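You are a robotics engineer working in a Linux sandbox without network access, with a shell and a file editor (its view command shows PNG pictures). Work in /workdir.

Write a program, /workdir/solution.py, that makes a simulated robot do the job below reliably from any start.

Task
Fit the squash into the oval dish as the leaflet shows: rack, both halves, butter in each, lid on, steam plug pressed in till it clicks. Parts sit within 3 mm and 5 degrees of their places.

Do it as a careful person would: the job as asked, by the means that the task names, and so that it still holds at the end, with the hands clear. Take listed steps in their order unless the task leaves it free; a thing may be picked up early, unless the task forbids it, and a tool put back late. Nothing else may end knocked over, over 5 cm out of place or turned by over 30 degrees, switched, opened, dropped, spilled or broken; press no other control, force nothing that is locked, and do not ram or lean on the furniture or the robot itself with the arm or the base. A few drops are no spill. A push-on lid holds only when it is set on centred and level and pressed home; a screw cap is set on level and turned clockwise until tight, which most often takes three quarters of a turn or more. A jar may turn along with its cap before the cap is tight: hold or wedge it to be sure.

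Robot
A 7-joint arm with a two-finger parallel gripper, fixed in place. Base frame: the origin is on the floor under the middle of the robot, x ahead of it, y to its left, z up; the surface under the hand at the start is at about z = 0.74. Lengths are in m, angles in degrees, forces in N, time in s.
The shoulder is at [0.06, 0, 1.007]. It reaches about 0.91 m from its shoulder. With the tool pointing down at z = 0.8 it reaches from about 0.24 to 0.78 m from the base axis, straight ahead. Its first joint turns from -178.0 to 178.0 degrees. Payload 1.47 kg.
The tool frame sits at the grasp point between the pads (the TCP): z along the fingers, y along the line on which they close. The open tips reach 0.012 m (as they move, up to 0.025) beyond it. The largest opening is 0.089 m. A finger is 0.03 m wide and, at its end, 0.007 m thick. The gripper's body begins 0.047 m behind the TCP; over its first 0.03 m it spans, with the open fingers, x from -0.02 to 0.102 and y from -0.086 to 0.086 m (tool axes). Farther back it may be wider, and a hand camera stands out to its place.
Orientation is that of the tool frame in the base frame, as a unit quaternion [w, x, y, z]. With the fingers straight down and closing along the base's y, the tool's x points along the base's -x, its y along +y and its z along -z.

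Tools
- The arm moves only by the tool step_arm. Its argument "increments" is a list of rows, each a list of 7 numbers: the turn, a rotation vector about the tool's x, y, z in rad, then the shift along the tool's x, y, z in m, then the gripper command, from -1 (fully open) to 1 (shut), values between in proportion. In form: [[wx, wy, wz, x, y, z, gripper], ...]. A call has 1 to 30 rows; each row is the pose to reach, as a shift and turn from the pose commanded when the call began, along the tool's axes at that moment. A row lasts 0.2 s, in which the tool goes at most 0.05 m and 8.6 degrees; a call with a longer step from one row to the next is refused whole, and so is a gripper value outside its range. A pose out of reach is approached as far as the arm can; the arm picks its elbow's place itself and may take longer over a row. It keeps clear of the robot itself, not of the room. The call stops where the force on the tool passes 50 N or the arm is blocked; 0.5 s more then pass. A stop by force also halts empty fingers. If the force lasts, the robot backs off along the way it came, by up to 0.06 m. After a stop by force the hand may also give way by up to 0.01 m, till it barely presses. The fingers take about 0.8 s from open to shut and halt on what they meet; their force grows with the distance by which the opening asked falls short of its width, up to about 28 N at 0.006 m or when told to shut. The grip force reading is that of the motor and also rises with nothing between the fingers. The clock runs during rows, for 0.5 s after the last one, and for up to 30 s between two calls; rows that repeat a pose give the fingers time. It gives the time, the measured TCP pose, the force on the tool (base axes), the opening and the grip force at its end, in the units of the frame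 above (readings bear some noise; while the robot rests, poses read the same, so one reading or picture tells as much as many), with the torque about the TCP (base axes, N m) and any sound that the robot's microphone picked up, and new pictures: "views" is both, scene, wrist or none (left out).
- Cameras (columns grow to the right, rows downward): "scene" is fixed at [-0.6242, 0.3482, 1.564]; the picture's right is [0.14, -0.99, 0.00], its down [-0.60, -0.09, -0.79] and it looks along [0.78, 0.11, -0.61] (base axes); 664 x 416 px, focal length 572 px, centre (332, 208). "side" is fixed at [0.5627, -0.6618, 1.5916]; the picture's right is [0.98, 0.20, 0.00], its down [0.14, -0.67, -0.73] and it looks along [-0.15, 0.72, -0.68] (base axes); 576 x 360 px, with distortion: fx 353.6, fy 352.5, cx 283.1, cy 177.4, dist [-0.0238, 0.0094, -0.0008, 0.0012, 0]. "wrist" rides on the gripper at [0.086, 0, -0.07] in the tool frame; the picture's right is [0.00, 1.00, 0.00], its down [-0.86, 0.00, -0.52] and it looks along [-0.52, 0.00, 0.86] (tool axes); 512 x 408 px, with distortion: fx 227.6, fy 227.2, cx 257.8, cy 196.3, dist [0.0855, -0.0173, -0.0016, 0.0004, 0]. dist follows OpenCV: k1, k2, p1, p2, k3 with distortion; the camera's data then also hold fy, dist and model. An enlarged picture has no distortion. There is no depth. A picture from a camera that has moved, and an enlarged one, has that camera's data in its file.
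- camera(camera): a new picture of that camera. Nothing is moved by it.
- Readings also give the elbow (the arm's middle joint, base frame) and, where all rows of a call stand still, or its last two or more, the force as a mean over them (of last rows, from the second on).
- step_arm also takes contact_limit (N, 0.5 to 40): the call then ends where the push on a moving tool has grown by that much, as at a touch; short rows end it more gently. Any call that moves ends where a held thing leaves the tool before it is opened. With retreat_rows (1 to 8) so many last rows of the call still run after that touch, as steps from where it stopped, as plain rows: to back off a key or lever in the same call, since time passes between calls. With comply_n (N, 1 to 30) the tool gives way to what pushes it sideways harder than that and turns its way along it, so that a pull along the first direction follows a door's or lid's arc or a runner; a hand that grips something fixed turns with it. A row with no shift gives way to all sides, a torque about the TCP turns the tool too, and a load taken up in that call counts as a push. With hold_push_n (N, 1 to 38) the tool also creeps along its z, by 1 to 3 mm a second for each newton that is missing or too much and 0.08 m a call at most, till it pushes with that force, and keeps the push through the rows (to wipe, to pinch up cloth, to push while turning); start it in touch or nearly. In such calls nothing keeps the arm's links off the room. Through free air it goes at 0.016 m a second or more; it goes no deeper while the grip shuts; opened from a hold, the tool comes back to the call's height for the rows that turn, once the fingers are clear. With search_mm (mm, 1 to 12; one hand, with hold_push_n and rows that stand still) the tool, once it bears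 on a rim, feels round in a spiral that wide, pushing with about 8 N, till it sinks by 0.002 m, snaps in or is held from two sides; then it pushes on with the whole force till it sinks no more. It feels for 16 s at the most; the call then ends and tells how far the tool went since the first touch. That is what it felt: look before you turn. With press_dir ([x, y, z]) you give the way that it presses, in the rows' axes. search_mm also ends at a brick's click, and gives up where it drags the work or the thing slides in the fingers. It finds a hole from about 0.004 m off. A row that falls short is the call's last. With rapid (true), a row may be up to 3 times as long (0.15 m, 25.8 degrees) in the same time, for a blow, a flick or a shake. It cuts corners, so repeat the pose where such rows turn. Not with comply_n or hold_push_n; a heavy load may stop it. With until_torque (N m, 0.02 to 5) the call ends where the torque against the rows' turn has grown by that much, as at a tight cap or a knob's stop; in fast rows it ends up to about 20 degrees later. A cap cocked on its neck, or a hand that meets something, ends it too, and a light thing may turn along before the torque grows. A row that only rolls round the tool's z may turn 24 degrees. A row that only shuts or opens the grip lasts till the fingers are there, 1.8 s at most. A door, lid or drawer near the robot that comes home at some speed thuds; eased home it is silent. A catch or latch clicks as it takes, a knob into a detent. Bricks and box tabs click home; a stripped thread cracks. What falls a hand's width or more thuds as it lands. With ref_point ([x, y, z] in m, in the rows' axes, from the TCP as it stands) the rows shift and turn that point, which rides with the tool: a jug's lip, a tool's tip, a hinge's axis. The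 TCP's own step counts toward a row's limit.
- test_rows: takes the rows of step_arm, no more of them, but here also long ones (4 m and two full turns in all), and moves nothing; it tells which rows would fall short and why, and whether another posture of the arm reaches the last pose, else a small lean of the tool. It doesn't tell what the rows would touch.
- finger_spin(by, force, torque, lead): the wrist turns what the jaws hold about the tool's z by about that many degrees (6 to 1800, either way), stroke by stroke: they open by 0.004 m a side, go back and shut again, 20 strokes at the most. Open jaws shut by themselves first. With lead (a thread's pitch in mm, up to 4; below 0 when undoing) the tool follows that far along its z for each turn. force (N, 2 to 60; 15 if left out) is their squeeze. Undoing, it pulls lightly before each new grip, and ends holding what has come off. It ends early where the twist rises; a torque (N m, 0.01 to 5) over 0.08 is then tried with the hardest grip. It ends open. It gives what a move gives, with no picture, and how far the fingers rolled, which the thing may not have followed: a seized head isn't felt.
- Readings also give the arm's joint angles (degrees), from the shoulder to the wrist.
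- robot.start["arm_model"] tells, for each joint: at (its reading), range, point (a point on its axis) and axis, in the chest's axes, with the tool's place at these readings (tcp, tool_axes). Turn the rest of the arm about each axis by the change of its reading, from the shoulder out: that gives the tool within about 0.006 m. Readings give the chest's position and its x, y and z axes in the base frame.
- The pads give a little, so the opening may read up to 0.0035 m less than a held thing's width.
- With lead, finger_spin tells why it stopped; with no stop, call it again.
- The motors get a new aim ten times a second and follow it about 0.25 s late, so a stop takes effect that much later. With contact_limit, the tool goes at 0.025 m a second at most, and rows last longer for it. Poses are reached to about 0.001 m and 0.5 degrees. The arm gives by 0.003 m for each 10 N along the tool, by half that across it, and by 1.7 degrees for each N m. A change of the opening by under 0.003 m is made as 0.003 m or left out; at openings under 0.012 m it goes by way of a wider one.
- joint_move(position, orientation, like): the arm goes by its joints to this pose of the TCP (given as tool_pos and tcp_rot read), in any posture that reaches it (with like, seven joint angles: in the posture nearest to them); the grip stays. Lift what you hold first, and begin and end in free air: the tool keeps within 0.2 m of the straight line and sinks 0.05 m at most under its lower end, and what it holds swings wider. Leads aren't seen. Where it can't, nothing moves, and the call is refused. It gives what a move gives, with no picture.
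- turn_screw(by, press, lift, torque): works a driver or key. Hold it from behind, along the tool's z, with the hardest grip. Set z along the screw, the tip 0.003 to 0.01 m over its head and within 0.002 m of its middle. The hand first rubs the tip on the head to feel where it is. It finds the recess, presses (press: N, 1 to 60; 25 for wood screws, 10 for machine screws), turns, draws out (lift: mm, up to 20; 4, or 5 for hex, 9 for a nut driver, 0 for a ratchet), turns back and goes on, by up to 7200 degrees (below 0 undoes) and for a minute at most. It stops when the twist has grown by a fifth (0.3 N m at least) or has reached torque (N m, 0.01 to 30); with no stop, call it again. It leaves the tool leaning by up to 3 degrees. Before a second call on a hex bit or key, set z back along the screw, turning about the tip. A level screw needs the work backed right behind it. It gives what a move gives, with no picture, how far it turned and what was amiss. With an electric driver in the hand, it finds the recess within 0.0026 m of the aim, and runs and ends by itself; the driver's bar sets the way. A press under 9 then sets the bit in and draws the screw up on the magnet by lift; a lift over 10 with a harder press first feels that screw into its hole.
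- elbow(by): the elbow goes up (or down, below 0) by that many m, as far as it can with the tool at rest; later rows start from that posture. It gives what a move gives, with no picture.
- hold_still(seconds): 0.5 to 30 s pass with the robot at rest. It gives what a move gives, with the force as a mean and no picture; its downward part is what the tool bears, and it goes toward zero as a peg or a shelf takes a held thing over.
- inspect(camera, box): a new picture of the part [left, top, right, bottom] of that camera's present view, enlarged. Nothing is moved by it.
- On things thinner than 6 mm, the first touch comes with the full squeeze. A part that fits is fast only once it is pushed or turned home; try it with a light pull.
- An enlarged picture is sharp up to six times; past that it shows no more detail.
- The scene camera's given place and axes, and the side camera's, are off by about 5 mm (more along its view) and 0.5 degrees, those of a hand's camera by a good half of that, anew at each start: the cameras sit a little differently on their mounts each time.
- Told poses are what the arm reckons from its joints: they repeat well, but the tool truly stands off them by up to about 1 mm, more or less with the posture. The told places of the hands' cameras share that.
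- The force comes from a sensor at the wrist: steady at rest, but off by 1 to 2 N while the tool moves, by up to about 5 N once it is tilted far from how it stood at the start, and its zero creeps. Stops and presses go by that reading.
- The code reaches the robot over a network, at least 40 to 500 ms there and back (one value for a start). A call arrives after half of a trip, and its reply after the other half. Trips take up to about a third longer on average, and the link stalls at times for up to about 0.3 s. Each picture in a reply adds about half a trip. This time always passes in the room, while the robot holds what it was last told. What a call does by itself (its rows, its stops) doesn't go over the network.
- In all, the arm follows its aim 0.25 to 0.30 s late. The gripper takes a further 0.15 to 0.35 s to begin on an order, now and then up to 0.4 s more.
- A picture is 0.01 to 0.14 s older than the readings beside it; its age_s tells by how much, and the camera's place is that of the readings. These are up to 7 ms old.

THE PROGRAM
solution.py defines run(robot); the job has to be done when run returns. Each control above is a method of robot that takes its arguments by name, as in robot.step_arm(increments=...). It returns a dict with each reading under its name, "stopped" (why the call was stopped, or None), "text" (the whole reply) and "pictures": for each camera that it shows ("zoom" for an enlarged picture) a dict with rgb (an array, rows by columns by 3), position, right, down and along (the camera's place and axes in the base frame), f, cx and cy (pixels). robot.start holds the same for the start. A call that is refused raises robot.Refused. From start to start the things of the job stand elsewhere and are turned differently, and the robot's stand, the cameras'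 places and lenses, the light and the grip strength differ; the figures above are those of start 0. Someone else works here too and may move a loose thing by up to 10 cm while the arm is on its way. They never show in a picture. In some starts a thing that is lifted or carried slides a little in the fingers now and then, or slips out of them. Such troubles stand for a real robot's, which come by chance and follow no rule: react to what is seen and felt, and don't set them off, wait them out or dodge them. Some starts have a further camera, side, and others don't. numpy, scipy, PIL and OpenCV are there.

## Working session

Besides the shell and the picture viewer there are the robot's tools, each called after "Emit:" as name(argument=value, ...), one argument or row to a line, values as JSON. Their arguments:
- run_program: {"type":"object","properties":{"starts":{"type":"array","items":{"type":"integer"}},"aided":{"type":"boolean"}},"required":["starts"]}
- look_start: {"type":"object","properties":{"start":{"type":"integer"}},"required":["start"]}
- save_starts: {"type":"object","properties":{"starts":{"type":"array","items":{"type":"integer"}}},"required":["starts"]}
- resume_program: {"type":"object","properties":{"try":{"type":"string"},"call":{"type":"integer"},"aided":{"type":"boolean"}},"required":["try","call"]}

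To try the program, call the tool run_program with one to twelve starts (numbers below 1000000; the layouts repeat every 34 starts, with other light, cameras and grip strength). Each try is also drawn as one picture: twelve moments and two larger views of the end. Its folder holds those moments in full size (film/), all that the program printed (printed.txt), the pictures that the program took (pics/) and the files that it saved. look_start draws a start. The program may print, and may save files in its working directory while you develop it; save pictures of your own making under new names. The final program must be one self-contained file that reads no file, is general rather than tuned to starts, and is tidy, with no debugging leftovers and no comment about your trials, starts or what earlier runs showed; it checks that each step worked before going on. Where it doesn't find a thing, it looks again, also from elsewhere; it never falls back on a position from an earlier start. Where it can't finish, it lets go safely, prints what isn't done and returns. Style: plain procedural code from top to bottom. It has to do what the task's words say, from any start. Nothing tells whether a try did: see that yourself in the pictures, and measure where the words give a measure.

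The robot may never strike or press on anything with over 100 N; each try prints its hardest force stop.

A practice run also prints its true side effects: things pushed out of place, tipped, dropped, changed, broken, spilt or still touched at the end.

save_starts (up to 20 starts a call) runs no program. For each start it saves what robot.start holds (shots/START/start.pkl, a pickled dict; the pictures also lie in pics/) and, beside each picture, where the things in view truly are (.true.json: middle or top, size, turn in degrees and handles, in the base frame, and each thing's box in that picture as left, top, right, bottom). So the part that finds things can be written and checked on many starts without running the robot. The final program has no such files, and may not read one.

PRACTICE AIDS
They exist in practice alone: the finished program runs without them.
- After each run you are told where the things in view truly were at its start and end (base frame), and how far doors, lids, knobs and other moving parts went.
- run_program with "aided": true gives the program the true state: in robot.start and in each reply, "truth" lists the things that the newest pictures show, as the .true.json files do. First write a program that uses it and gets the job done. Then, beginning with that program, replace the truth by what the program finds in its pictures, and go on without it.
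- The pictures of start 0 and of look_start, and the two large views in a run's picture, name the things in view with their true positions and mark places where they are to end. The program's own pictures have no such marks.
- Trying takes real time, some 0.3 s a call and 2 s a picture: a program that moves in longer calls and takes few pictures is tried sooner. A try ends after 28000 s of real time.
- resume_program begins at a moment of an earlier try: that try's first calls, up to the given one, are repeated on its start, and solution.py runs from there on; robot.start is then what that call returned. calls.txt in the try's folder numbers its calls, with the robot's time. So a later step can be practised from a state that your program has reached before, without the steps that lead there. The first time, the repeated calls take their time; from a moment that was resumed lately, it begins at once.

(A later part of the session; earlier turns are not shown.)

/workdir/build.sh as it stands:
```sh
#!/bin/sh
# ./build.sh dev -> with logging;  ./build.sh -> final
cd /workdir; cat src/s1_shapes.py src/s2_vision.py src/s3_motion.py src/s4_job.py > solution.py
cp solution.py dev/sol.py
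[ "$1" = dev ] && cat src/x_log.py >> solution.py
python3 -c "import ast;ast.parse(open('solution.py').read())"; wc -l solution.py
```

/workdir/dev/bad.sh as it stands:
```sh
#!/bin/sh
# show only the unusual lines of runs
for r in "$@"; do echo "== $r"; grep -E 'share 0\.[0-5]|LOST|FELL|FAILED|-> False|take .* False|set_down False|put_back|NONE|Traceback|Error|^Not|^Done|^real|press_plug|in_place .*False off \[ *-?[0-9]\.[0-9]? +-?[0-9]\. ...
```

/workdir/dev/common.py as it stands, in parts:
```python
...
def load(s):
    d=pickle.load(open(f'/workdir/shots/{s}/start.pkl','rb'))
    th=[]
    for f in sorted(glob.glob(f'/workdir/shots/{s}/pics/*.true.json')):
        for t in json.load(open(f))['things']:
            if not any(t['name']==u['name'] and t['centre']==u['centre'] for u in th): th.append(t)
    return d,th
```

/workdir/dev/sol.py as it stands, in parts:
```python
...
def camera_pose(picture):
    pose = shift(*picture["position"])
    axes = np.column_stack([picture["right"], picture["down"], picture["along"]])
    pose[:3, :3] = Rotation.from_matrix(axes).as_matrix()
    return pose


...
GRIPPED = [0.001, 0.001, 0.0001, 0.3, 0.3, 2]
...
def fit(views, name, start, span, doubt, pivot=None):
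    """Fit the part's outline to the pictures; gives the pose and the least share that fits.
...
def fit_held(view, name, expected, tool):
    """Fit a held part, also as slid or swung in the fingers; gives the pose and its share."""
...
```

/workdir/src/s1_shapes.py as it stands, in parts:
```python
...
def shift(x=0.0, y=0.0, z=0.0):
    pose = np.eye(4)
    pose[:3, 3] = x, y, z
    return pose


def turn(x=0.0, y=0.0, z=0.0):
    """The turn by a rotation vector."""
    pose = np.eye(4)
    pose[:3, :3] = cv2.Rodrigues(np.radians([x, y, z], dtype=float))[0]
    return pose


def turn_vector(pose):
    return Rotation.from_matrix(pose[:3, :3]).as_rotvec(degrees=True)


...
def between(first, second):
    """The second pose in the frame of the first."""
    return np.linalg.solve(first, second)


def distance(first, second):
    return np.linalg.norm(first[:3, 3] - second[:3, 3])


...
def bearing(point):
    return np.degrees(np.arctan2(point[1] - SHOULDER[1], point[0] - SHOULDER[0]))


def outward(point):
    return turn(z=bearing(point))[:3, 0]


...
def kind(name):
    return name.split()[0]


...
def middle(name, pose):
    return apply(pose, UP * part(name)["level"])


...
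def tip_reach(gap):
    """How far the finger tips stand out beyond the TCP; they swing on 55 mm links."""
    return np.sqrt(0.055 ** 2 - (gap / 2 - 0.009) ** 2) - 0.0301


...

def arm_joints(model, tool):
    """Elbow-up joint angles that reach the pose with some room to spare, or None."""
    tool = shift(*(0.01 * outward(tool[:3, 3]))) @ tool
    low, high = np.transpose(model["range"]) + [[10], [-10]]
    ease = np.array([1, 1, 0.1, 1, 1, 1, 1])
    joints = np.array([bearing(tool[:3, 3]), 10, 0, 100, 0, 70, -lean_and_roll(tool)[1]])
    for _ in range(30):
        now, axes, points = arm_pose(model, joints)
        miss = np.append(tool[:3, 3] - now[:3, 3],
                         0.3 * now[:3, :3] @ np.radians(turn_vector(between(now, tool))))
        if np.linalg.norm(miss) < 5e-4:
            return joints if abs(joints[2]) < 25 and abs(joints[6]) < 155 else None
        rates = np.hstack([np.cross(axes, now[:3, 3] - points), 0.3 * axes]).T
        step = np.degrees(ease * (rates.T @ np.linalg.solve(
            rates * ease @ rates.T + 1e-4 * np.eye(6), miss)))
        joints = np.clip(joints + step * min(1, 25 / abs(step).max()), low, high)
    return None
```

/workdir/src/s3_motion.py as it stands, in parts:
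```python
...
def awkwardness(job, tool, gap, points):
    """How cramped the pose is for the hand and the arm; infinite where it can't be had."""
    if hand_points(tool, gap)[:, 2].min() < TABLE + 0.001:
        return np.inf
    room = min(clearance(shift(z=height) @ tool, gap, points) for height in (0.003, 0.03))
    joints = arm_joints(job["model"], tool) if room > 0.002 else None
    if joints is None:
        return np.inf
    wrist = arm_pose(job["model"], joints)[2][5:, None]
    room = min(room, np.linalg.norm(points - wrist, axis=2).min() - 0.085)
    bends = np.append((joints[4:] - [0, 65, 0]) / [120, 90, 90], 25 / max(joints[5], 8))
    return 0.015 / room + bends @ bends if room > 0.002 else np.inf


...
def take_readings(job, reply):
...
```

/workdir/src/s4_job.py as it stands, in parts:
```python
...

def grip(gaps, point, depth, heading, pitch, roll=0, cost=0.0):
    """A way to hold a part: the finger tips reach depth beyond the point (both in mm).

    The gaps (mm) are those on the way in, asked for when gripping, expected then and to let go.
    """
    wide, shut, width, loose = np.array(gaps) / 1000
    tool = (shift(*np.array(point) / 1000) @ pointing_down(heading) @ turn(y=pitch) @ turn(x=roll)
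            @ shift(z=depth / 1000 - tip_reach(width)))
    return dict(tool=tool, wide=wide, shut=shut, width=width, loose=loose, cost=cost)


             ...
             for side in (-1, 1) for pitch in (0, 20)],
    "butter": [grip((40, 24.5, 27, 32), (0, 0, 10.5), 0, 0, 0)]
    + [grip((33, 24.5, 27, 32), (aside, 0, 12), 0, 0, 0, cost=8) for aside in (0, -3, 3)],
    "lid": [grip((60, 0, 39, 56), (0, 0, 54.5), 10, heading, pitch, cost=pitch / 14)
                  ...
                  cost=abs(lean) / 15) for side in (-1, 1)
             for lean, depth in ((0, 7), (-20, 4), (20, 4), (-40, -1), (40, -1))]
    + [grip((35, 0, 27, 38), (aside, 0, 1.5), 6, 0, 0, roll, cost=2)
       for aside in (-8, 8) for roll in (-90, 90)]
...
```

```bash
cd /workdir && export OMP_NUM_THREADS=1 && cat > /tmp/e3.py <<'EOF'
import sys; sys.path.insert(0,'/workdir')
from dev.ed import *
rep('''def arm_joints(model, tool):
    """Elbow-up joint angles that reach the pose with some room to spare, or None."""
    tool = shift(*(0.01 * outward(tool[:3, 3]))) @ tool''','''def arm_joints(model, tool, spare=0.003):
    """Elbow-up joint angles that reach the pose with some length to spare, or None."""
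    tool = shift(*(spare * outward(tool[:3, 3]))) @ tool''')
rep('joints = arm_joints(job["model"], tool) if room > 0.002 else None','joints = arm_joints(job["model"], tool, 0.008) if room > 0.002 else None')
rep('def grip(gaps, point, depth, heading, pitch, roll=0, cost=0.0):','def grip(gaps, point, depth, heading, pitch, roll=0, cost=0.0, twist=0):')
rep('            @ shift(z=depth / 1000 - tip_reach(width)))','            @ turn(z=twist) @ shift(z=depth / 1000 - tip_reach(width)))')
rep('''    "butter": [grip((40, 24.5, 27, 32), (0, 0, 10.5), 0, 0, 0)]
''','''    "butter": [grip((40, 24.5, 27, 32), (0, 0, 10.5 + pitch / 6), 0, 0, pitch, cost=pitch / 3)
               for pitch in (0, 8, 16)]
''')
rep('''             for lean, depth in ((0, 7), (-20, 4), (20, 4), (-40, -1), (40, -1))]
''','''             for lean, depth in ((0, 7), (-6, 5), (6, 5), (-20, 4), (20, 4), (-40, -1), (40, -1))]
    + [grip((34, 0, 22, 34), (0, 0, 7.5), 4, 0, side * (90 + lean), cost=20, twist=twist)
       for side in (-1, 1) for lean in (-6, 0, 6) for twist in (-30, 30)]
''')
EOF
python3 /tmp/e3.py && ./build.sh dev; time python3 -m dev.mock 13 14;  python3 -m dev.mock 18 19; python3 -m dev.plan 13 14; python3 -m dev.plan 18 19
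```

```text
1386 solution.py
13 Done t356 jm3 [ 97  46 137  32 129  68  35] room 4 (None, 6) arm 143 ['laid plug']
18 Done t361 jm5 [ 97  34 117  26 138  85  52] room 57 ('rack', 0) arm 227 ['laid plug']
13 | r 0/-55 0/3 | h 10/-49 10/-39 | h 10/-4 10/45 | b 0/-24 0/9 | b 0/-36 0/-3 | l 0/-0 0/3 | p NONE DETOUR 6/4 6/-30 w22 room 4 3s
18 | r 15/-49 15/-86 | h 10/15 10/-27 | h 10/-23 10/49 | b 0/-18 0/-15 | b 0/-32 0/-14 | l 0/8 0/-11 | p NONE DETOUR 6/-24 6/0 w22 room 6 3s
real	0m6.447s
user	0m6.305s
sys	0m0.128s
```

Emit:
run_program(
  starts=[5,11,13,0],
  aided=true,
)

```text
start 5: the program ran to its end; ended at 59 s after 31 calls; force stops 0; side effects: none; picture: runs/012_start5/film.png
truly, at the start (base frame, m): oval dish middle [0.553, 0.34, 0.777], turned 35.0 degrees; steaming rack middle [0.854, 0.077, 0.77], turned -139.0 degrees; small squash half middle [0.608, 0.123, 0.765], turned -140.0 degrees; herb butter round middle [0.313, 0.454, 0.753], turned -48.0 degrees; small squash half middle [0.728, 0.226, 0.765], turned -48.0 degrees; herb butter round middle [0.35, 0.488, 0.753], turned -48.0 degrees; domed lid middle [0.198, 0.657, 0.77], turned -74.0 degrees; steam plug middle [0.478, 0.477, 0.751], turned 167.0 degrees
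truly, at the end (base frame, m): oval dish middle [0.553, 0.34, 0.777], turned 35.0 degrees; steaming rack middle [0.925, 0.114, 0.77], turned -139.0 degrees; small squash half middle [0.608, 0.123, 0.765], turned -140.0 degrees; herb butter round middle [0.313, 0.454, 0.753], turned -48.0 degrees; small squash half middle [0.728, 0.226, 0.765], turned -48.0 degrees; herb butter round middle [0.35, 0.488, 0.753], turned -48.0 degrees; domed lid middle [0.198, 0.657, 0.77], turned -74.0 degrees; steam plug middle [0.478, 0.477, 0.751], turned 167.0 degrees; holder rail middle [1.032, -0.162, 0.76], turned -45.0 degrees; holder rail middle [1.071, -0.201, 0.76], turned -45.0 degrees; squash leaflet middle [0.783, 0.509, 0.873], turned -45.0 degrees

start 11: the program ran to its end; ended at 606 s after 410 calls; force stops 0; side effects: none; picture: runs/012_start11/film.png
truly, at the start (base frame, m): oval dish middle [0.515, 0.289, 0.777], turned -49.0 degrees; steaming rack middle [0.876, -0.109, 0.77], turned 137.0 degrees; small squash half middle [0.631, 0.031, 0.765], turned -38.0 degrees; herb butter round middle [0.294, 0.378, 0.753], turned -58.0 degrees; small squash half middle [0.723, 0.167, 0.765], turned 50.0 degrees; herb butter round middle [0.336, 0.405, 0.753], turned -58.0 degrees; domed lid middle [0.231, 0.629, 0.77], turned 85.0 degrees; steam plug middle [0.62, 0.405, 0.751], turned 148.0 degrees; butter saucer middle [0.315, 0.392, 0.744], turned 32.0 degrees; plug stand middle [0.416, 0.468, 0.747], turned -45.0 degrees
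truly, at the end (base frame, m): oval dish middle [0.515, 0.289, 0.777], turned -49.0 degrees; steaming rack middle [0.516, 0.289, 0.776], turned 132.0 degrees; small squash half middle [0.475, 0.335, 0.783], turned 37.0 degrees; herb butter round middle [0.557, 0.242, 0.787], turned -58.0 degrees; small squash half middle [0.557, 0.244, 0.783], turned 3.0 degrees; herb butter round middle [0.475, 0.335, 0.787], turned -46.0 degrees; domed lid middle [0.517, 0.29, 0.837], turned -49.0 degrees; steam plug middle [0.517, 0.29, 0.87], turned 72.0 degrees; plug stand middle [0.416, 0.468, 0.747], turned -45.0 degrees; butter saucer middle [0.315, 0.392, 0.744], turned 32.0 degrees; squash leaflet middle [0.774, 0.495, 0.873], turned -47.0 degrees

start 13: the program ran to its end; ended at 647 s after 441 calls; force stops 0; side effects: none; picture: runs/012_start13/film.png
truly, at the start (base frame, m): oval dish middle [0.488, 0.389, 0.777], turned -45.0 degrees; steaming rack middle [0.739, 0.084, 0.77], turned 42.0 degrees; small squash half middle [0.564, 0.14, 0.765], turned 120.0 degrees; herb butter round middle [0.245, 0.471, 0.753], turned -56.0 degrees; small squash half middle [0.684, 0.261, 0.765], turned -155.0 degrees; herb butter round middle [0.286, 0.499, 0.753], turned -56.0 degrees; domed lid middle [0.143, 0.696, 0.77], turned 173.0 degrees; steam plug middle [0.565, 0.495, 0.751], turned -101.0 degrees
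truly, at the end (base frame, m): oval dish middle [0.488, 0.389, 0.777], turned -45.0 degrees; steaming rack middle [0.488, 0.389, 0.776], turned 135.0 degrees; small squash half middle [0.446, 0.434, 0.783], turned -164.0 degrees; herb butter round middle [0.445, 0.433, 0.787], turned -56.0 degrees; small squash half middle [0.533, 0.346, 0.783], turned -170.0 degrees; herb butter round middle [0.533, 0.345, 0.787], turned -10.0 degrees; domed lid middle [0.492, 0.39, 0.837], turned 134.0 degrees; steam plug middle [0.565, 0.495, 0.751], turned -101.0 degrees; plug stand middle [0.38, 0.574, 0.747], turned -45.0 degrees; squash leaflet middle [0.702, 0.565, 0.873], turned -45.0 degrees; butter saucer middle [0.265, 0.485, 0.744], turned 34.0 degrees

start 0: the program ran to its end; ended at 606 s after 305 calls; force stops 0; side effects: none; picture: runs/012_start0/film.png
truly, at the start (base frame, m): oval dish middle [0.338, 0.323, 0.777], turned -40.0 degrees; steaming rack middle [0.692, -0.069, 0.77], turned 153.0 degrees; small squash half middle [0.443, 0.058, 0.765], turned 136.0 degrees; herb butter round middle [0.139, 0.414, 0.753], turned -42.0 degrees; small squash half middle [0.53, 0.17, 0.765], turned -164.0 degrees; herb butter round middle [0.172, 0.451, 0.753], turned -42.0 degrees; domed lid middle [0.095, 0.668, 0.77], turned 146.0 degrees; steam plug middle [0.238, 0.211, 0.751], turned 117.0 degrees; plug stand middle [0.239, 0.503, 0.747], turned -45.0 degrees; butter saucer middle [0.155, 0.432, 0.744], turned 48.0 degrees; squash leaflet middle [0.62, 0.424, 0.873], turned -35.0 degrees
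truly, at the end (base frame, m): oval dish middle [0.338, 0.323, 0.777], turned -40.0 degrees; steaming rack middle [0.338, 0.322, 0.776], turned 140.0 degrees; small squash half middle [0.383, 0.284, 0.783], turned 164.0 degrees; herb butter round middle [0.29, 0.364, 0.787], turned 3.0 degrees; small squash half middle [0.29, 0.364, 0.783], turned -90.0 degrees; herb butter round middle [0.385, 0.284, 0.787], turned -177.0 degrees; domed lid middle [0.337, 0.323, 0.837], turned 138.0 degrees; steam plug middle [0.337, 0.324, 0.871], turned 120.0 degrees; squash leaflet middle [0.62, 0.424, 0.873], turned -35.0 degrees
```

```bash
cd /workdir; N=22 W=190 sh dev/bad.sh 012_start5 012_start11 012_start13 012_start0 | tr -s ' '; grep -h fit_mount runs/012*/printed.txt | tr -s ' '; export OMP_NUM_THREADS=1; python3 -m dev.truecal 012_start0 012_start11 012_start13; grep -v '^$' runs/012_start5/printed.txt | tail -32 | cut -c1-150 | tr -s ' ' | uniq
```

```text
== 012_start5
 53.2 plan_move rack NONE
 53.2 fit_part rack -> False
Not done: rack, half 1, half 2, butter 1, butter 2, lid, plug, click (rack could not be brought to its place).
real 51 s cpu 8 s calls 31 pics 11
== 012_start11
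 13.8 fit_glass contrast 1.5 [249. 298.1 770.3] tilt 1.5 ERR [ 18. -330.9 0.3] ttilt 0 dyaw -69.5
 13.8 fit_glass contrast 1.3 [324.2 224.1 769.8] tilt 1.1 ERR [ 93.2 -404.9 -0.2] ttilt 0 dyaw -6.5
 13.8 fit_glass contrast 1.8 [411.1 -60.7 775.6] tilt 0.5 ERR [ 180.1 -689.7 5.6] ttilt 0 dyaw -6.0
 79.8 fit_held share 0.58 moved 4.5 mm 1.3 deg
 97.9 in_place rack False off [ 1.7 -1.6 -0. ]
 225.6 in_place half 2 False off [1.8 0.7 0. ]
 380.8 measure take lid pics [99, 101] share 0.00 [231.3 630.2 770.3] tilt 0.0 ERR [81.3 36.2 0.3] ttilt 0 dyaw -1.5
 380.8 take lid False gap 0.0599 grip 0.0 call 259 [65.6, 44.1, 13.5, 74.8, -10.7, 62.4, 56.0]
 380.8 move_part lid -> False
 394.2 measure locate lid pics [103] share 0.15 [230.1 630.3 770.3] tilt 0.0 ERR [80.1 36.3 0.3] ttilt 0 dyaw -1.5
 414.1 check_hold False pic 109 gap 0.0559 LOST
 414.1 move_part lid -> False
 460.7 in_place lid False off [ 2.5 -0.3 0. ]
 488.2 plan_move plug NONE
 598.0 follow FELL SHORT [517.9 290.5 909.5] lean 0 roll -2 of [520.4 291.8 918.5] lean 1 roll -2 [40.5, 17.1, -9.0, 105.1, 3.2, 58.2, 0.3]
 599.0 press_plug True [[0.1, -0.4, 3.2], [0.2, 0.3, 5.8], [-0.9, -0.4, 8.4], [-2.5, -1.1, 12.1], [0.1, 0.1, 12.0]]
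Done: rack, halves, butter and lid are in place, and the plug has clicked.
real 565 s cpu 26 s calls 410 pics 150
== 012_start13
 92.2 in_place rack False off [ 2.5 -1.4 0.1]
 133.2 measure notice rack pics [31] share 0.58 [494. 386.1 784.1] tilt 4.4 ERR [ 6. -2.9 8.1] ttilt 0 dyaw 1.8
 196.8 in_place half 1 False off [ 1.5 -1.5 -0.1]
 346.8 in_place butter 2 False off [ 1.8 0.2 -0.1]
 352.5 measure take butter 2 pics [86, 87] share 0.55 [535.5 345.9 787. ] tilt 0.0 ERR [ 2.5 -0.1 0. ] ttilt 0
 352.5 take butter 2 False gap 0.0333 grip 0.2 call 219 [38.8, 29.6, -3.3, 96.6, 1.9, 53.9, 49.8]
 352.5 move_part butter 2 -> False
 410.1 in_place lid False off [ 2.8 1. -0. ]
 458.2 set_down False off [0.4 0.7 5.3] F [-0.4 -0.2 -3.4] [33.6, 26.6, 10.7, 96.4, -5.5, 57.5, 2.3]
 465.8 put_back -> None
 469.0 move_part lid -> False
 474.3 in_place lid False off [-0.7 2.6 0. ]
 515.5 fit goal_as_seen dish pics [137] share 0.54 [499.1 388.2 777. ] tilt 0.0 ERR [11.1 -0.8 -0. ] ttilt 0 dyaw -1.3
 522.1 set_down False off [ 0.1 -0.2 6.6] F [-0.5 -0.1 -2.2] [31.4, 29.0, 12.7, 92.0, -7.2, 62.1, 2.8]
 529.8 put_back -> None
 532.9 move_part lid -> False
 538.4 in_place lid False off [ 0.1 -3.5 -0. ]
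 550.9 fit goal_as_seen dish pics [146] share 0.53 [495. 393.1 777. ] tilt 0.0 ERR [7. 4.1 0. ] ttilt 0 dyaw -2.2
 558.1 set_down False off [-0.6 -0.3 4.3] F [-0.8 -0.5 -3.1] [30.6, 27.4, 13.9, 95.5, -7.3, 57.9, 3.4]
 565.7 put_back -> None
 568.8 move_part lid -> False
 574.4 in_place lid False off [ 0.2 -3.4 -0. ]
== 012_start0
 86.0 check_hold False pic 14 gap 0.026 LOST
 86.0 move_part rack -> False
 174.6 measure notice rack pics [30] share 0.59 [332.7 324.3 780.3] tilt 4.0 ERR [-5.3 2.3 4.3] ttilt 0 dyaw -0.1
 396.9 measure locate butter 1 pics [75] share 0.58 [289.6 364. 787. ] tilt 0.0 ERR [-0.4 0. 0. ] ttilt 0
 446.1 measure locate dish pics [86] share 0.57 [337.3 323.7 777. ] tilt 0.0 ERR [-0.7 0.7 -0. ] ttilt 0 dyaw 0.5
 603.0 survey ['dish'] -> False
 603.0 fit_part plug -> False
Not done: plug, click (plug could not be brought to its place).
real 505 s cpu 17 s calls 305 pics 116
 48.8 fit_mount corr [ 1.4 -0.2 4.1] [-0.8 -1.3 3. ] miss 0.10 holes [32, 31, 31, 27, 30, 29] [692.3 -68.2 770. ] tilt 0.0 ERR [0.3 0.8 0. ] ttilt 0 dyaw 0.2
 179.0 fit_mount corr [2.3 0.5 3.8] [ 0.1 -3.7 3.2] miss 0.12 holes [29, 31, 32, 12] [338.7 322.2 776. ] tilt 0.0 ERR [0.7 0.2 0. ] ttilt 0 dyaw -0.2
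 37.5 fit_mount corr [0.6 0.2 5.5] [ 0.4 -2.2 1. ] miss 0.14 holes [28, 31, 30, 25, 31, 32] [ 877.5 -109.7 770. ] tilt 0.0 ERR [ 1.5 -0.7 0. ] ttilt 0 dyaw -0.3
 146.3 fit_mount corr [0.2 1.7 4.6] [ 3.5 -1. 1.1] miss 0.15 holes [30, 31, 32, 16, 29, 29] [516.5 289.5 776. ] tilt 0.0 ERR [0.5 0.5 0. ] ttilt 0 dyaw -0.5
 41.6 fit_mount corr [-1.8 -3.5 2.7] [-3. 3.5 -0.8] miss 0.24 holes [24, 22, 30, 31, 31, 19] [741.3 83.6 770. ] tilt 0.0 ERR [ 2.3 -0.4 0. ] ttilt 0 dyaw -0.0
 149.3 fit_mount corr [-1. -2. 2.2] [ 1. 1.1 -0.6] miss 0.14 holes [22, 32, 23, 20] [490. 389.3 776. ] tilt 0.0 ERR [2. 0.3 0. ] ttilt 0 dyaw 0.0
 40.1 fit_mount corr [ 0.3 -3.5 2.3] [-0.8 0.4 -3.2] miss 0.18 holes [25, 26, 30, 29, 30, 32] [925.8 115.5 770. ] tilt 0.0 ERR [0.8 1.5 0. ] ttilt 0 dyaw 0.4
012_start0 [ 1.8  0.7  4.2  0.4 -2.2  2.5] 0.4513867996506374 44
012_start11 [ 0.3  1.1  5.1  0.  -1.7  1. ] 0.5363181825317909 70
012_start13 [-1.8 -2.8  2.9 -4.8  1.  -0.7] 1.0027927717306575 69
 15.1 measure notice butter 1 pics [2] share 0.91 [309.7 454.3 753. ] tilt 0.0 ERR [-3.3 0.3 -0. ] ttilt 0
 15.1 measure notice butter 2 pics [2] share 0.91 [309.7 454.3 753. ] tilt 0.0 ERR [-3.3 0.3 -0. ] ttilt 0
 15.1 measure notice butter 2 pics [2] share 0.88 [347.2 487.7 753. ] tilt 0.0 ERR [-2.8 -0.3 0. ] ttilt 0
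 15.1 fit_glass contrast 5.6 [196.1 655.4 766.7] tilt 0.1 ERR [-1.9 -1.6 -3.3] ttilt 0 dyaw -0.5
 15.1 measure notice lid pics [1] share 1.00 [196.3 654.4 770.3] tilt 0.0 ERR [-1.7 -2.6 0.3] ttilt 0 dyaw -0.5
 15.1 measure notice plug pics [2] share 0.96 [475.4 476.7 751. ] tilt 90.0 ERR [-2.6 -0.3 -0. ] ttilt 90
 15.1 measure notice stand pics [2] share 0.87 [413. 538.7 747. ] tilt 0.0
 15.1 survey ['dish', 'rack', 'half 1', 'half 2', 'leaflet', 'butter 1', 'butter 2', 'lid', 'plug', 'stand'] -> True
 21.5 measure notice rack pics [4] share 1.00 [925.1 112.2 770. ] tilt 0.0 ERR [ 0.1 -1.8 0. ] ttilt 0 dyaw 0.6
 25.6 measure notice rack pics [5] share 1.00 [922.9 114.6 770. ] tilt 0.0 ERR [-2.1 0.6 0. ] ttilt 0 dyaw 0.0
 27.6 measure notice rack pics [6] share 1.00 [923. 115.8 770. ] tilt 0.0 ERR [-2. 1.8 0. ] ttilt 0 dyaw 0.1
 29.5 measure notice rack pics [7] share 1.00 [923.6 116.9 770. ] tilt 0.0 ERR [-1.4 2.9 0. ] ttilt 0 dyaw 0.1
 33.3 measure notice rack pics [8] share 1.00 [924.2 118.6 770. ] tilt 0.0 ERR [-0.8 4.6 0. ] ttilt 0 dyaw 0.3
 36.8 move_joints from [24.9, 55.0, -28.9, 62.3, 35.3, 34.3, 53.2]
 40.1 measure notice rack pics [9] share 1.00 [923.4 114.9 770. ] tilt 0.0 ERR [-1.6 0.9 0. ] ttilt 0 dyaw 0.0
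 40.1 fit_mount corr [ 0.3 -3.5 2.3] [-0.8 0.4 -3.2] miss 0.18 holes [25, 26, 30, 29, 30, 32] [925.8 115.5 770. ] tilt 0.0 ERR [0.8 1.5 0. ] ttil
 40.1 calibrate -> True
 45.5 measure locate dish pics [10] share 1.00 [552.4 340.8 776.9] tilt 0.0 ERR [-0.6 0.8 -0.1] ttilt 0 dyaw 0.5
 48.2 move_joints from [3.2, -0.3, 31.6, 125.4, 0.4, 30.0, -0.1]
 53.2 measure locate rack pics [11] share 1.00 [925.5 114.7 770.1] tilt 0.0 ERR [0.5 0.7 0.1] ttilt 0 dyaw 0.4
 53.2 in_place rack False off [ 373.1 -226. -5.8]
 53.2 plan_move rack NONE
 53.2 in_place rack False off [ 373.1 -226. -5.8]
 53.2 fit_part rack -> False
Not done: rack, half 1, half 2, butter 1, butter 2, lid, plug, click (rack could not be brought to its place).
real 51 s cpu 8 s calls 31 pics 11
```

```bash
cd /workdir && grep -v '^$' runs/012_start13/printed.txt | grep -vE 'fit_part|move_part|notice|move_joints|STOP|fit_held' | sed -e 's/measure //; s/check_hold/hold/; s/share //' | cut -c1-150 | tr -s ' ' | awk '($1>41 && $1<125) || ($1>378 && $1<476)'; grep -B1 -A1 -E 'LOST|left the tool' runs/012_start11/printed.txt runs/012_start0/printed.txt | cut -c1-250 | tr -s ' '
```

```text
 41.6 fit_mount corr [-1.8 -3.5 2.7] [-3. 3.5 -0.8] miss 0.24 holes [24, 22, 30, 31, 31, 19] [741.3 83.6 770. ] tilt 0.0 ERR [ 2.3 -0.4 0. ] t
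 41.6 calibrate -> True
 47.1 locate dish pics [10] 1.00 [490.3 388.6 776.9] tilt 0.0 ERR [ 2.3 -0.4 -0.1] ttilt 0 dyaw -0.1
 54.7 locate rack pics [11] 1.00 [741.5 83.3 770.1] tilt 0.0 ERR [ 2.5 -0.7 0.1] ttilt 0 dyaw -0.1
 54.7 in_place rack False off [ 251.1 -305.3 -5.9]
 54.7 plan_move rack take [741.5 83.3 794.8] lean 0 roll -55 put [490.3 388.6 800.6] lean 0 roll 3 w 8
 60.8 take rack pics [11, 12] 0.83 [741.4 83.8 770. ] tilt 0.0 ERR [ 2.4 -0.2 0. ] ttilt 0 dyaw -0.3
 63.5 take rack pics [11, 13] 0.80 [741.5 83.8 770. ] tilt 0.0 ERR [ 2.5 -0.2 0. ] ttilt 0 dyaw -0.3
 65.8 fit take rack pics [14] 0.98 [741.3 84.1 770. ] tilt 0.2 ERR [2.3 0.1 0. ] ttilt 0 dyaw -0.3
 65.8 take rack True gap 0.0079 grip 27.5 call 37 [18.1, 57.4, -20.0, 60.9, 18.3, 64.9, 47.4]
 68.4 hold True pic 15 gap 0.0079 [741.2 83.7 860.3] tilt 0.1 ERR [ 1.2 -0.3 0.3] ttilt 0 dyaw -0.5 inhand [-0.8 -1.2 55.1]
 73.9 hold True pic 16 gap 0.0079 [490.6 388.4 859. ] tilt 0.3 ERR [0.6 1.4 0. ] ttilt 1 dyaw -0.0 inhand [-0.8 -1.2 55.1]
 73.9 fit goal_as_seen dish pics [17] 0.82 [490.8 388.5 776.9] tilt 0.0 ERR [ 2.8 -0.5 -0.1] ttilt 0 dyaw -0.3
 78.3 hold True pic 18 gap 0.0079 [489.6 388.4 788.2] tilt 0.3 ERR [ 0.6 1.4 -0.8] ttilt 0 dyaw -0.0 inhand [-0.8 -1.2 55.1]
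 82.5 set_down True off [ 0.7 -0.2 0.2] F [ 0.2 0. -0.2] [42.9, 32.6, -0.9, 100.5, 0.2, 46.8, -2.8]
 90.4 locate dish pics [19] 1.00 [490. 389.1 776.9] tilt 0.0 ERR [ 2. 0.1 -0.1] ttilt 0 dyaw -0.1
 92.2 locate rack pics [20] 0.95 [492.5 387.6 776. ] tilt 0.0 ERR [ 2.5 -0.4 0. ] ttilt 0 dyaw -0.1
 92.2 in_place rack False off [ 2.5 -1.4 0.1]
 92.2 plan_move rack take [492.5 387.6 800.7] lean 0 roll 3 put [490. 389.1 800.6] lean 0 roll 3 w 8
 96.4 take rack pics [20, 21] 0.86 [492.3 387.5 776.1] tilt 0.0 ERR [ 2.3 -0.5 0.1] ttilt 0 dyaw -0.1
 99.0 take rack pics [20, 22] 0.87 [492.4 387.5 776.1] tilt 0.0 ERR [ 2.4 -0.5 0.1] ttilt 0 dyaw -0.1
 101.4 fit take rack pics [23] 0.85 [492.3 387.4 776.1] tilt 0.1 ERR [ 2.3 -0.6 0.1] ttilt 0 dyaw -0.2
 101.4 take rack True gap 0.0079 grip 28.3 call 60 [41.0, 32.5, 1.0, 100.9, -0.6, 46.5, -2.7]
 104.0 hold True pic 24 gap 0.0079 [492.7 387.1 859.2] tilt 0.1 ERR [ 1.7 0.1 -0.8] ttilt 0 dyaw -0.1 inhand [-0.4 0.8 54.9]
 105.4 hold True pic 25 gap 0.0079 [489.9 389. 860.6] tilt 0.1 ERR [ 1.9 -0. -0.4] ttilt 0 dyaw -0.1 inhand [-0.4 0.8 54.9]
 105.4 fit goal_as_seen dish pics [26] 0.82 [490.7 388.3 776.9] tilt 0.0 ERR [ 2.7 -0.7 -0.1] ttilt 0 dyaw -0.3
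 109.9 hold True pic 27 gap 0.0079 [490.1 389.4 787.8] tilt 0.1 ERR [ 2.1 0.4 -0.2] ttilt 0 dyaw -0.1 inhand [-0.4 0.8 54.9]
 113.8 set_down True off [0.1 0.3 0.1] F [-0.1 -0.5 2.6] [42.5, 32.4, -0.4, 100.9, 0.3, 46.5, -3.0]
 122.0 locate dish pics [28] 1.00 [490.1 388.9 776.9] tilt 0.0 ERR [ 2.1 -0.1 -0.1] ttilt 0 dyaw -0.1
 123.8 locate rack pics [29] 0.94 [490.3 389.1 776.1] tilt 0.0 ERR [2.3 0.1 0.1] ttilt 0 dyaw 0.1
 123.8 in_place rack True off [0.2 0.2 0.1]
 123.8 in_place rack True off [0.2 0.2 0.1]
 381.6 take lid pics [94, 96] 0.81 [144.3 696.1 770.4] tilt 0.0 ERR [1.3 0.1 0.4] ttilt 0 dyaw 0.5
 384.3 take lid pics [94, 97] 0.80 [144.4 695.6 770.3] tilt 0.0 ERR [ 1.4 -0.4 0.3] ttilt 0 dyaw 0.5
 386.6 fit take lid pics [98] 0.93 [144.7 695.5 770.3] tilt 0.0 ERR [0.7 0.5 0.3] ttilt 0 dyaw 0.5
 386.6 take lid True gap 0.0396 grip 27.5 call 244 [74.7, 60.9, 17.8, 51.6, -16.4, 69.8, 6.3]
 389.3 hold True pic 99 gap 0.0396 [144.1 694.8 859.9] tilt 0.0 ERR [ 0.1 -0.2 -0.1] ttilt 0 dyaw 1.5 inhand [-0.1 0.2 68.8]
 395.1 hold True pic 100 gap 0.0396 [491.2 390. 861.9] tilt 0.3 ERR [ 0.2 -1. -0.1] ttilt 0 dyaw 1.1 inhand [-0.1 0.2 68.8]
 395.1 fit goal_as_seen dish pics [101] 0.73 [488.7 390.1 777.1] tilt 0.0 ERR [0.7 1.1 0.1] ttilt 0 dyaw 0.2
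 397.3 hold True pic 102 gap 0.0396 [489.6 390.1 849.2] tilt 0.2 ERR [ 0.6 -0.9 0.2] ttilt 0 dyaw 0.7 inhand [-0.1 0.2 68.8]
 401.5 set_down True off [ 0.4 -0.1 -0. ] F [ 0.2 0.4 -2.9] [35.7, 26.6, 7.7, 96.9, -4.0, 57.0, 0.4]
 408.4 locate dish pics [103] 0.63 [489.1 390. 777. ] tilt 0.0 ERR [ 1.1 1. -0. ] ttilt 0 dyaw -0.7
 410.1 locate lid pics [104] 0.98 [491.9 391. 837.3] tilt 0.0 ERR [1.9 1. 0.3] ttilt 0 dyaw 0.3
 410.1 in_place lid False off [ 2.8 1. -0. ]
 410.1 plan_move lid take [491.9 391. 875.4] lean 0 roll 2 put [489.1 390. 875.4] lean 0 roll 2 w 39
 414.5 take lid pics [104, 105] 0.86 [491.8 390.9 837.4] tilt 0.0 ERR [1.8 0.9 0.4] ttilt 0 dyaw 0.3
 417.4 take lid pics [104, 106] 0.81 [491.8 390.9 837.4] tilt 0.0 ERR [1.8 0.9 0.4] ttilt 0 dyaw 0.3
 419.7 fit take lid pics [107] 0.89 [491.5 389.6 837.4] tilt 0.0 ERR [ 1.5 -0.4 0.4] ttilt 0 dyaw 0.3
 419.7 take lid True gap 0.0396 grip 27.8 call 267 [34.7, 27.0, 9.0, 96.5, -5.1, 57.1, 0.7]
 421.1 hold True pic 108 gap 0.0396 [490.9 388.7 859.5] tilt 0.2 ERR [ 0.9 -1.3 -0.5] ttilt 0 dyaw 0.3 inhand [-2.1 0.4 68.9]
 422.5 hold True pic 109 gap 0.0396 [488.7 390. 859.8] tilt 0.2 ERR [ 0.7 -1. -1.2] ttilt 0 dyaw 0.4 inhand [-2.1 0.4 68.9]
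 422.5 fit goal_as_seen dish pics [110] 0.66 [488.8 390. 777. ] tilt 0.0 ERR [ 0.8 1. -0. ] ttilt 0 dyaw 0.1
 425.1 hold True pic 111 gap 0.0396 [489.6 389.8 849.6] tilt 0.3 ERR [ 0.6 -1.2 -1.4] ttilt 1 dyaw 0.8 inhand [-2.1 0.4 68.9]
 430.2 set_down True off [-0.2 0.3 -0.6] F [ 0.3 -0.4 -3.6] [34.7, 26.7, 9.1, 96.9, -5.1, 56.8, 1.0]
 437.0 locate dish pics [112] 0.80 [487.3 393.5 777. ] tilt 0.0 ERR [-0.7 4.5 0. ] ttilt 0 dyaw -1.2
 438.7 locate lid pics [113] 0.99 [490.3 391.8 837.3] tilt 0.0 ERR [2.3 0.8 0.3] ttilt 0 dyaw -0.2
 438.7 in_place lid False off [ 3. -1.7 -0. ]
 438.7 plan_move lid take [490.3 391.8 875.4] lean 0 roll 1 put [487.3 393.5 875.4] lean 0 roll 1 w 39
 443.0 take lid pics [113, 114] 0.86 [490.2 391.7 837.4] tilt 0.0 ERR [2.2 0.7 0.4] ttilt 0 dyaw -0.2
 445.9 take lid pics [113, 115] 0.87 [490.2 391.7 837.4] tilt 0.0 ERR [2.2 0.7 0.4] ttilt 0 dyaw -0.2
 448.2 fit take lid pics [116] 0.88 [489.6 390.8 837.4] tilt 0.0 ERR [ 1.6 -0.2 0.4] ttilt 0 dyaw -0.2
 448.2 take lid True gap 0.0396 grip 27.8 call 289 [33.5, 26.7, 10.4, 97.0, -5.6, 56.7, 2.3]
 449.6 hold True pic 117 gap 0.0396 [489.4 389.7 860.2] tilt 0.1 ERR [ 1.4 -1.3 0.2] ttilt 0 dyaw -0.2 inhand [-1.5 0.2 68.2]
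 451.5 hold True pic 118 gap 0.0396 [486.9 394. 860.3] tilt 0.1 ERR [ 0.9 -0. 0.3] ttilt 0 dyaw -0.2 inhand [-1.5 0.2 68.2]
 451.5 fit goal_as_seen dish pics [119] 0.66 [489.6 391.6 777. ] tilt 0.0 ERR [1.6 2.6 0. ] ttilt 0 dyaw -1.7
 453.7 hold True pic 120 gap 0.0396 [487.5 393.4 849.8] tilt 0.1 ERR [ 0.5 -0.6 -0.2] ttilt 0 dyaw -0.2 inhand [-1.5 0.2 68.2]
 458.2 set_down False off [0.4 0.7 5.3] F [-0.4 -0.2 -3.4] [33.6, 26.6, 10.7, 96.4, -5.5, 57.5, 2.3]
 465.8 put_back -> None
 472.7 locate dish pics [121] 0.79 [491.7 389.2 777. ] tilt 0.0 ERR [ 3.7 0.2 -0. ] ttilt 0 dyaw -1.8
 474.3 locate lid pics [122] 0.98 [491. 391.8 837.3] tilt 0.0 ERR [2. 0.8 0.3] ttilt 0 dyaw -0.6
 474.3 in_place lid False off [-0.7 2.6 0. ]
 474.3 plan_move lid take [491. 391.8 875.4] lean 0 roll 1 put [491.7 389.2 875.4] lean 0 roll 1 w 39
runs/012_start11/printed.txt- 408.6 take lid True gap 0.0397 grip 27.7 call 279 [64.2, 37.4, 21.0, 94.1, -16.2, 51.4, -39.8]
runs/012_start11/printed.txt: 410.3 call 280 STOP stopped in row 6: the held thing left the tool; the commanded pose is now the measured one heard None F [0.2, 0.0, -0.5] [0.1505, 0.5959, 0.8686]
runs/012_start11/printed.txt: 414.1 check_hold False pic 109 gap 0.0559 LOST
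runs/012_start11/printed.txt- 414.1 move_part lid -> False
--
runs/012_start0/printed.txt- 78.7 take rack True gap 0.0079 grip 28.1 call 37 [-17.1, 44.3, 14.8, 83.1, -12.7, 54.2, -61.8]
runs/012_start0/printed.txt: 82.0 call 38 STOP stopped in row 8: the held thing left the tool; the commanded pose is now the measured one heard None F [-0.3, -0.1, -0.3] [0.6929, -0.068, 0.8853]
runs/012_start0/printed.txt: 86.0 check_hold False pic 14 gap 0.026 LOST
runs/012_start0/printed.txt- 86.0 move_part rack -> False
```

```bash
cd /workdir && export OMP_NUM_THREADS=1 && cat > /tmp/t9.py <<'EOF'
import sys; sys.path.insert(0,'/workdir')
from dev.lg import *
for r,s in (('012_start13',13),('012_start11',11)):
    d=load(s)[0]; j={'heard':''}; take_readings(j,d); C=between(j['tool'],camera_pose(d['pictures']['wrist']))
    L=LOG(r); e=np.array([(camera_pose(l['pic'])@np.linalg.inv(C)-l['T'])[:3,3]*1e3 for l in L['pics']])
    print(r,np.percentile(np.linalg.norm(e,axis=1),[25,50,75,90,100]))
    if s==13: print(e[96:112].T)
l=L['pics'][20]; print({k:v for k,v in l['pic'].items() if k!='rgb'}); print(L['calls'][l['call']-1][0],{k:v for k,v in L['calls'][l['call']-1][1].items() if k!='truth'})
print([(c['t'],c['tool_pos']) for n,c in LOG('012_start13')['calls'][259:276] if 'tool_pos' in c])
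EOF
python3 /tmp/t9.py;  grep fit_held runs/012_start13/printed.txt | tr -s ' ' | awk '{printf "%s:%s/%s/%s  ", $1,$4,$6,$8}'
```

```text
012_start13 [0.7 0.9 1.  1.1 1.5]
[[ 0.5  0.5  0.7  0.7  0.6  0.5  0.4  0.3  1.   0.8  0.8  0.6  0.7  0.7  0.6  0.9]
 [ 0.1  0.1  0.3  0.1  0.2 -0.2 -0.2 -0.4  0.  -0.3 -0.3 -0.5 -0.2 -0.2 -0.1 -0.3]
 [-0.1 -0.2 -0.2 -0.8 -0.7 -0.4 -0.2 -0.4 -0.8 -0.4 -0.5 -0.8 -0.1 -0.2 -0.3 -0.2]]
012_start11 [0.5 0.6 0.8 0.8 1.4]
{'position': array([0.6, 0.3, 0.9]), 'right': array([ 0.6, -0.8,  0. ]), 'down': array([-0.6, -0.6,  0.5]), 'along': array([-0.4, -0.3, -0.9]), 'f': 227.6, 'cx': 257.8, 'cy': 196.3, 'fy': 227.2, 'dist': array([ 0.1, -0. , -0. ,  0. ,  0. ]), 'model': 'radial', 'age_s': 0.124, 'id': 21}
camera {'stopped': None, 'taken': ''}
[(413.1, [0.4917, 0.3911, 0.9036]), (414.5, [0.4917, 0.3911, 0.9112]), (417.4, [0.4922, 0.3907, 0.8746]), (419.7, [0.492, 0.3909, 0.8751]), (421.1, [0.4921, 0.3907, 0.8981]), (422.5, [0.4899, 0.392, 0.8984]), (425.1, [0.4907, 0.3915, 0.8882]), (430.2, [0.49, 0.3922, 0.8753]), (431.9, [0.4899, 0.3922, 0.8752])]
68.4:0.98/0.4/0.2  73.9:0.97/1.0/0.9  78.3:0.91/1.0/1.1  104.0:0.95/0.7/0.2  105.4:0.96/0.4/0.2  109.9:0.93/0.3/0.1  170.0:0.91/4.4/4.2  176.4:0.92/1.0/0.6  180.6:0.94/0.6/0.3  209.7:0.94/1.4/1.5  211.0:0.94/0.8/0.3  215.3:0.92/0.2/0.1  246.3:0.93/5.0/4.7  250.2:0.97/0.7/0.9  254.1:0.93/0.9/1.2  287.1:1.00/0.4/0.2  290.1:0.92/0.6/0.2  293.2:0.81/0.6/0.6  325.4:0.96/0.6/0.2  329.1:0.94/0.6/0.2  332.1:0.85/0.6/0.8  389.3:0.99/0.5/0.1  395.1:0.91/1.0/0.1  397.3:0.91/0.7/0.2  421.1:0.91/1.3/0.1  422.5:0.91/0.7/0.0  425.1:0.90/0.3/0.4  449.6:0.90/0.9/0.4  451.5:0.94/0.7/0.0  453.7:0.90/0.6/0.0  485.6:0.91/0.7/0.1  487.0:0.91/1.4/0.1  489.6:0.94/0.5/0.8  514.0:0.91/0.9/0.1  515.5:0.91/0.9/0.1  517.6:0.92/1.0/1.3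  549.4:0.92/0.7/0.0  550.9:0.92/0.9/0.1  553.0:0.93/1.2/0.1  585.3:0.93/0.9/0.1  586.7:0.93/0.9/0.2  588.9:0.91/0.8/0.2  621.5:0.91/0.5/1.5  622.9:0.92/1.3/1.2  625.0:0.90/0.6/0.3  
```

```bash
cd /workdir && export OMP_NUM_THREADS=1 && cat > /tmp/t9.py <<'EOF'
import sys; sys.path.insert(0,'/workdir')
from dev.lg import *
np.set_printoptions(precision=2)
for r,s in (('012_start13',13),('012_start11',11),('012_start0',0),('010_start5',5)):
    d=load(s)[0]; j={'heard':''}; take_readings(j,d); C=between(j['tool'],camera_pose(d['pictures']['wrist']))
    L=LOG(r); P=L['pics']
    A=np.vstack([np.hstack([l['T'][:3,:3],np.eye(3)]) for l in P]); y=np.concatenate([(np.array(l['pic']['position'])-l['T'][:3,3])*1e3 for l in P])
    x=np.linalg.lstsq(A,y,rcond=None)[0]; res=(y-A@x).reshape(-1,3)
    rv=np.array([turn_vector(between(C,between(l['T'],camera_pose(l['pic'])))) for l in P])
    print(r,'start',C[:3,3]*1e3,'fit',x,'res',res.std(0),abs(res).max(),'rot',rv.mean(0),rv.std(0))
print(repr(P[5]['pic']['position'].tolist()),P[5]['pic']['right'].tolist())
EOF
python3 /tmp/t9.py
```

```text
012_start13 start [ 86.    -0.27 -69.3 ] fit [ 86.14  -0.   -69.9    0.15  -0.16  -0.5 ] res [0.22 0.19 0.22] 0.7942791207277082 rot [0.25 0.12 0.09] [0.05 0.06 0.05]
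012_start11 start [ 86.26  -0.09 -69.47] fit [ 86.26   0.   -69.98   0.18  -0.01  -0.38] res [0.2  0.21 0.23] 0.751529870619529 rot [-0.04  0.18  0.01] [0.07 0.06 0.06]
012_start0 start [ 85.8  -0.1 -69.6] fit [ 86.23  -0.04 -69.84   0.17   0.08  -0.28] res [0.29 0.27 0.3 ] 1.3920718956661204 rot [0.05 0.01 0.03] [0.05 0.05 0.05]
010_start5 start [ 86.5    0.23 -69.6 ] fit [ 86.31   0.02 -69.96  -0.23   0.15  -0.54] res [0.23 0.2  0.19] 0.9583134137038272 rot [0.04 0.03 0.03] [0.05 0.05 0.05]
[0.8395, -0.0002, 0.9353] [-0.8674, -0.4311, -0.2486]
```

```bash
cd /workdir && export OMP_NUM_THREADS=1 && cat > dev/placeerr.py <<'EOF'
import sys; sys.path.insert(0,'/workdir')
from dev.lg import *
def T(c):
    w,x,y,z=c['tcp_rot']; t=shift(*c['tool_pos']); t[:3,:3]=Rotation.from_quat([x,y,z,w]).as_matrix(); return t
R=[]
for r in sys.argv[1:]:
    L=LOG(r); F=L['fits']; P=L['pics']
    for k,f in enumerate(F):
        if f['who']=='take' and len(f['ids'])==1 and f['share']>.55 and f['name']!='plug':
            n=f['name']; i=f['ids'][0]; two=F[k-1]; O1=next(g for g in F[k::-1] if g['who']=='locate' and g['name']==n)['pose']
            O2=next((g for g in F[k:] if g['who']=='locate' and g['name']==n),None)
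            h=[j for j in range(i+1,i+9) if j<=len(P) and all(P[q-1]['held'] for q in range(i+1,j+1))]
            if O2 is None or O2['share']<.55 or len(h)!=4: continue
            c=P[h[-1]-1]['call']
            while not('finger_gap' in L['calls'][c][1] and L['calls'][c][1]['finger_gap']>P[i-1]['gap']+.003): c+=1
            Tp=T(L['calls'][c][1]); Tt=P[i-1]['T']; B=f['pose']
            A=fit([V(r,i-1)],n,two['pose'],.002,GRIPPED)[0]
            ref=fit_held(V(r,i),n,B,Tt)[0]; Tl=P[h[-1]-1]['T']; last=fit_held(V(r,h[-1]),n,Tl@between(Tt,ref),Tl)[0]
            ch=between(Tl,last)@np.linalg.inv(between(Tt,ref))
            new=shift(*(middle(n,O1)-middle(n,A))*[1,1,0])@B; two2=shift(*(middle(n,two['pose'])-middle(n,A))*[1,1,0])@B
            chh=ch if kind(n)=='half' else np.eye(4)
            est=[Tp@chh@between(Tt,B),Tp@chh@between(Tt,new),Tp@ch@between(Tt,new),Tp@chh@between(Tt,two2)]
            loc=turn(z=bearing(Tp[:3,3]))[:2,:2]
            e=np.array([((O2['pose']-q)[:2,3]*1e3)@loc for q in est]); R.append(np.linalg.norm(e,axis=1))
            print(r[4:],i,n,'re' if distance(O1,O2['pose'])<.02 else '',*e)
R=np.array(R); print(np.round(np.sqrt((R**2).mean(0)),2).tolist(),R.max(0))
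EOF
python3 -m dev.placeerr 010_start0 010_start4 010_start5 012_start0 012_start11 012_start13 | tr -s ' '
```

```text
start0 12 rack [-0.5 0.2] [-0.1 0.2] [-0.3 0.2] [-0.3 0.2]
start0 30 half 1 [-1.1 1.9] [-0.3 1.7] [-0.3 1.7] [-0.9 1.7]
start0 40 half 2 [-0.2 0.6] [0.2 0.6] [0.2 0.6] [0. 0.6]
start0 50 butter 1 [-1.1 -1.6] [-0.8 -0.6] [-0.5 -0.7] [-0.8 -0.7]
start0 60 butter 2 [ 0.4 -0.6] [0.6 0.7] [0.2 1. ] [0.6 0.7]
start4 12 rack [0.1 0.4] [0.4 0.2] [ 0.3 -0.3] [0.2 0.3]
start4 22 half 1 [-0.1 0.1] [0. 0.2] [0. 0.2] [-0. 0.1]
start4 32 half 2 [ 1.1 -0.5] [ 0.7 -0.5] [ 0.7 -0.5] [ 0.8 -0.5]
start4 42 butter 1 [0.8 0.5] [0.9 0.1] [1.4 0. ] [0.9 0.2]
start4 52 butter 2 [0.5 0.4] [0.8 0.3] [1.2 0.4] [0.7 0.4]
start4 67 lid [ 2.5 -1.1] [ 2.4 -1. ] [ 2.4 -1.4] [ 2.4 -1.1]
start5 12 rack [0.5 0.4] [0.4 0.5] [0.2 0.7] [1.4 0.4]
start5 27 half 1 [-0.2 -0.2] [0.1 0.2] [0.1 0.2] [-0. 0.1]
start5 36 half 1 re [ 0.2 -1.6] [ 0.8 -1.1] [ 0.8 -1.1] [ 0.7 -1.2]
start5 46 half 2 [-0.7 -0.8] [-1. -0.5] [-1. -0.5] [-1. -0.6]
start5 55 half 2 re [1.4 2.8] [2. 2.3] [2. 2.3] [2. 2.4]
start5 64 half 2 re [ 0.4 -0.8] [-0. 0.1] [-0. 0.1] [-0.2 -0.3]
start5 74 butter 1 [-0.4 -1.2] [ 0.4 -0.5] [ 0.3 -0.1] [ 0.4 -0.6]
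start5 84 butter 2 [ 1.8 -1.3] [ 1.7 -0.4] [ 1.1 -0.7] [ 1.8 -0.5]
start0 19 rack [ 0.1 -0.4] [ 0.5 -0.3] [ 0.4 -0.2] [ 0.3 -0.4]
start0 36 half 1 [ 1.2 -0.6] [ 1. -1.1] [ 1. -1.1] [ 1.1 -0.9]
start0 46 half 2 [-0.5 -0.7] [-0.6 -0.4] [-0.6 -0.4] [-0.6 -0.4]
start0 56 butter 1 [-0.9 -0.1] [-0.7 -0. ] [-0.2 0.4] [-0.8 -0. ]
start0 66 butter 2 [1. 0.4] [ 0.9 -0.1] [ 0.7 -0.6] [ 0.9 -0. ]
start0 81 lid [0. 0.2] [-0.2 -0.1] [-0. -0.3] [-0.1 0. ]
start11 14 rack [0.4 1. ] [-0.4 0.7] [-0. -1.2] [-0.2 0.8]
start11 23 rack re [1. 0.] [0.7 0.1] [1. 0.2] [0.8 0.1]
start11 40 half 1 [0.4 0.6] [-0.7 -0.5] [-0.7 -0.5] [-0.4 -0.4]
start11 50 half 2 [0.5 0.1] [-0.4 -0.1] [-0.4 -0.1] [ 0.1 -0. ]
start11 59 half 2 re [ 0.6 -0.7] [-1.2 0.1] [-1.2 0.1] [-0.5 0. ]
start11 69 butter 1 [0.3 0.5] [-0.5 -0.2] [-1. -0.1] [-0.2 0.1]
start11 79 butter 2 [ 0.6 -0.4] [-0. -0.5] [ 0. -0.3] [ 0.1 -0.5]
start11 90 half 2 re [3.7 1.9] [2.2 1.9] [2.2 1.9] [2.7 1.8]
start11 115 lid [ 2.7 -1.1] [ 1.9 -0.6] [ 1.7 -0.3] [ 2. -0.6]
start11 124 lid re [ 0.7 -0.6] [-0.5 -0.2] [-0.1 0.4] [-0.4 -0.2]
start13 14 rack [ 0.4 -1.8] [-0.5 -1.4] [-0.5 -0.4] [-0.1 -1.7]
start13 23 rack re [ 0. -0.2] [-0.2 -0.3] [-0.2 -0.5] [-0.1 -0.2]
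start13 41 half 1 [ 0.6 -0.8] [ 0.1 -1.3] [ 0.1 -1.3] [ 0.3 -1.3]
start13 50 half 1 re [-0.1 0.5] [-0.8 0.8] [-0.8 0.8] [-0.7 0.8]
start13 60 half 2 [ 1.1 -0.9] [0.4 0.3] [0.4 0.3] [0.6 0. ]
start13 70 butter 1 [ 1.2 -0.4] [ 1. -0.8] [ 1.1 -0.7] [ 1.1 -0.7]
start13 80 butter 2 [ 1.7 -1.2] [ 1.5 -1.8] [ 1.5 -1.6] [ 1.6 -1.7]
start13 98 lid [ 1.7 -0.1] [0.3 0. ] [0.3 0.1] [ 1.6 -0.1]
start13 107 lid re [1.2 0.2] [-0. -0.1] [ 0.5 -0.5] [ 0.1 -0.1]
start13 116 lid re [ 1.8 -0.2] [ 0.9 -0.2] [ 0.7 -0.2] [ 1. -0.2]
start13 125 lid re [ 1.5 -0.5] [ 0.4 -0.3] [ 0.6 -0.7] [ 0.4 -0.3]
start13 134 lid re [ 1.2 -0.4] [-0.2 -0.3] [0.7 0. ] [-0.1 -0.3]
start13 143 lid re [1.1 0.4] [0.1 0.5] [0.3 0.7] [0.2 0.5]
start13 152 lid re [ 0.9 -0.1] [-0.6 -0.3] [-0.3 -0.2] [-0.6 -0.3]
start13 161 lid re [1.8 0.9] [1.6 0.9] [3. 0.9] [1.7 0.9]
[1.47, 1.19, 1.24, 1.25] [4.2 3.1 3.1 3.2]
```

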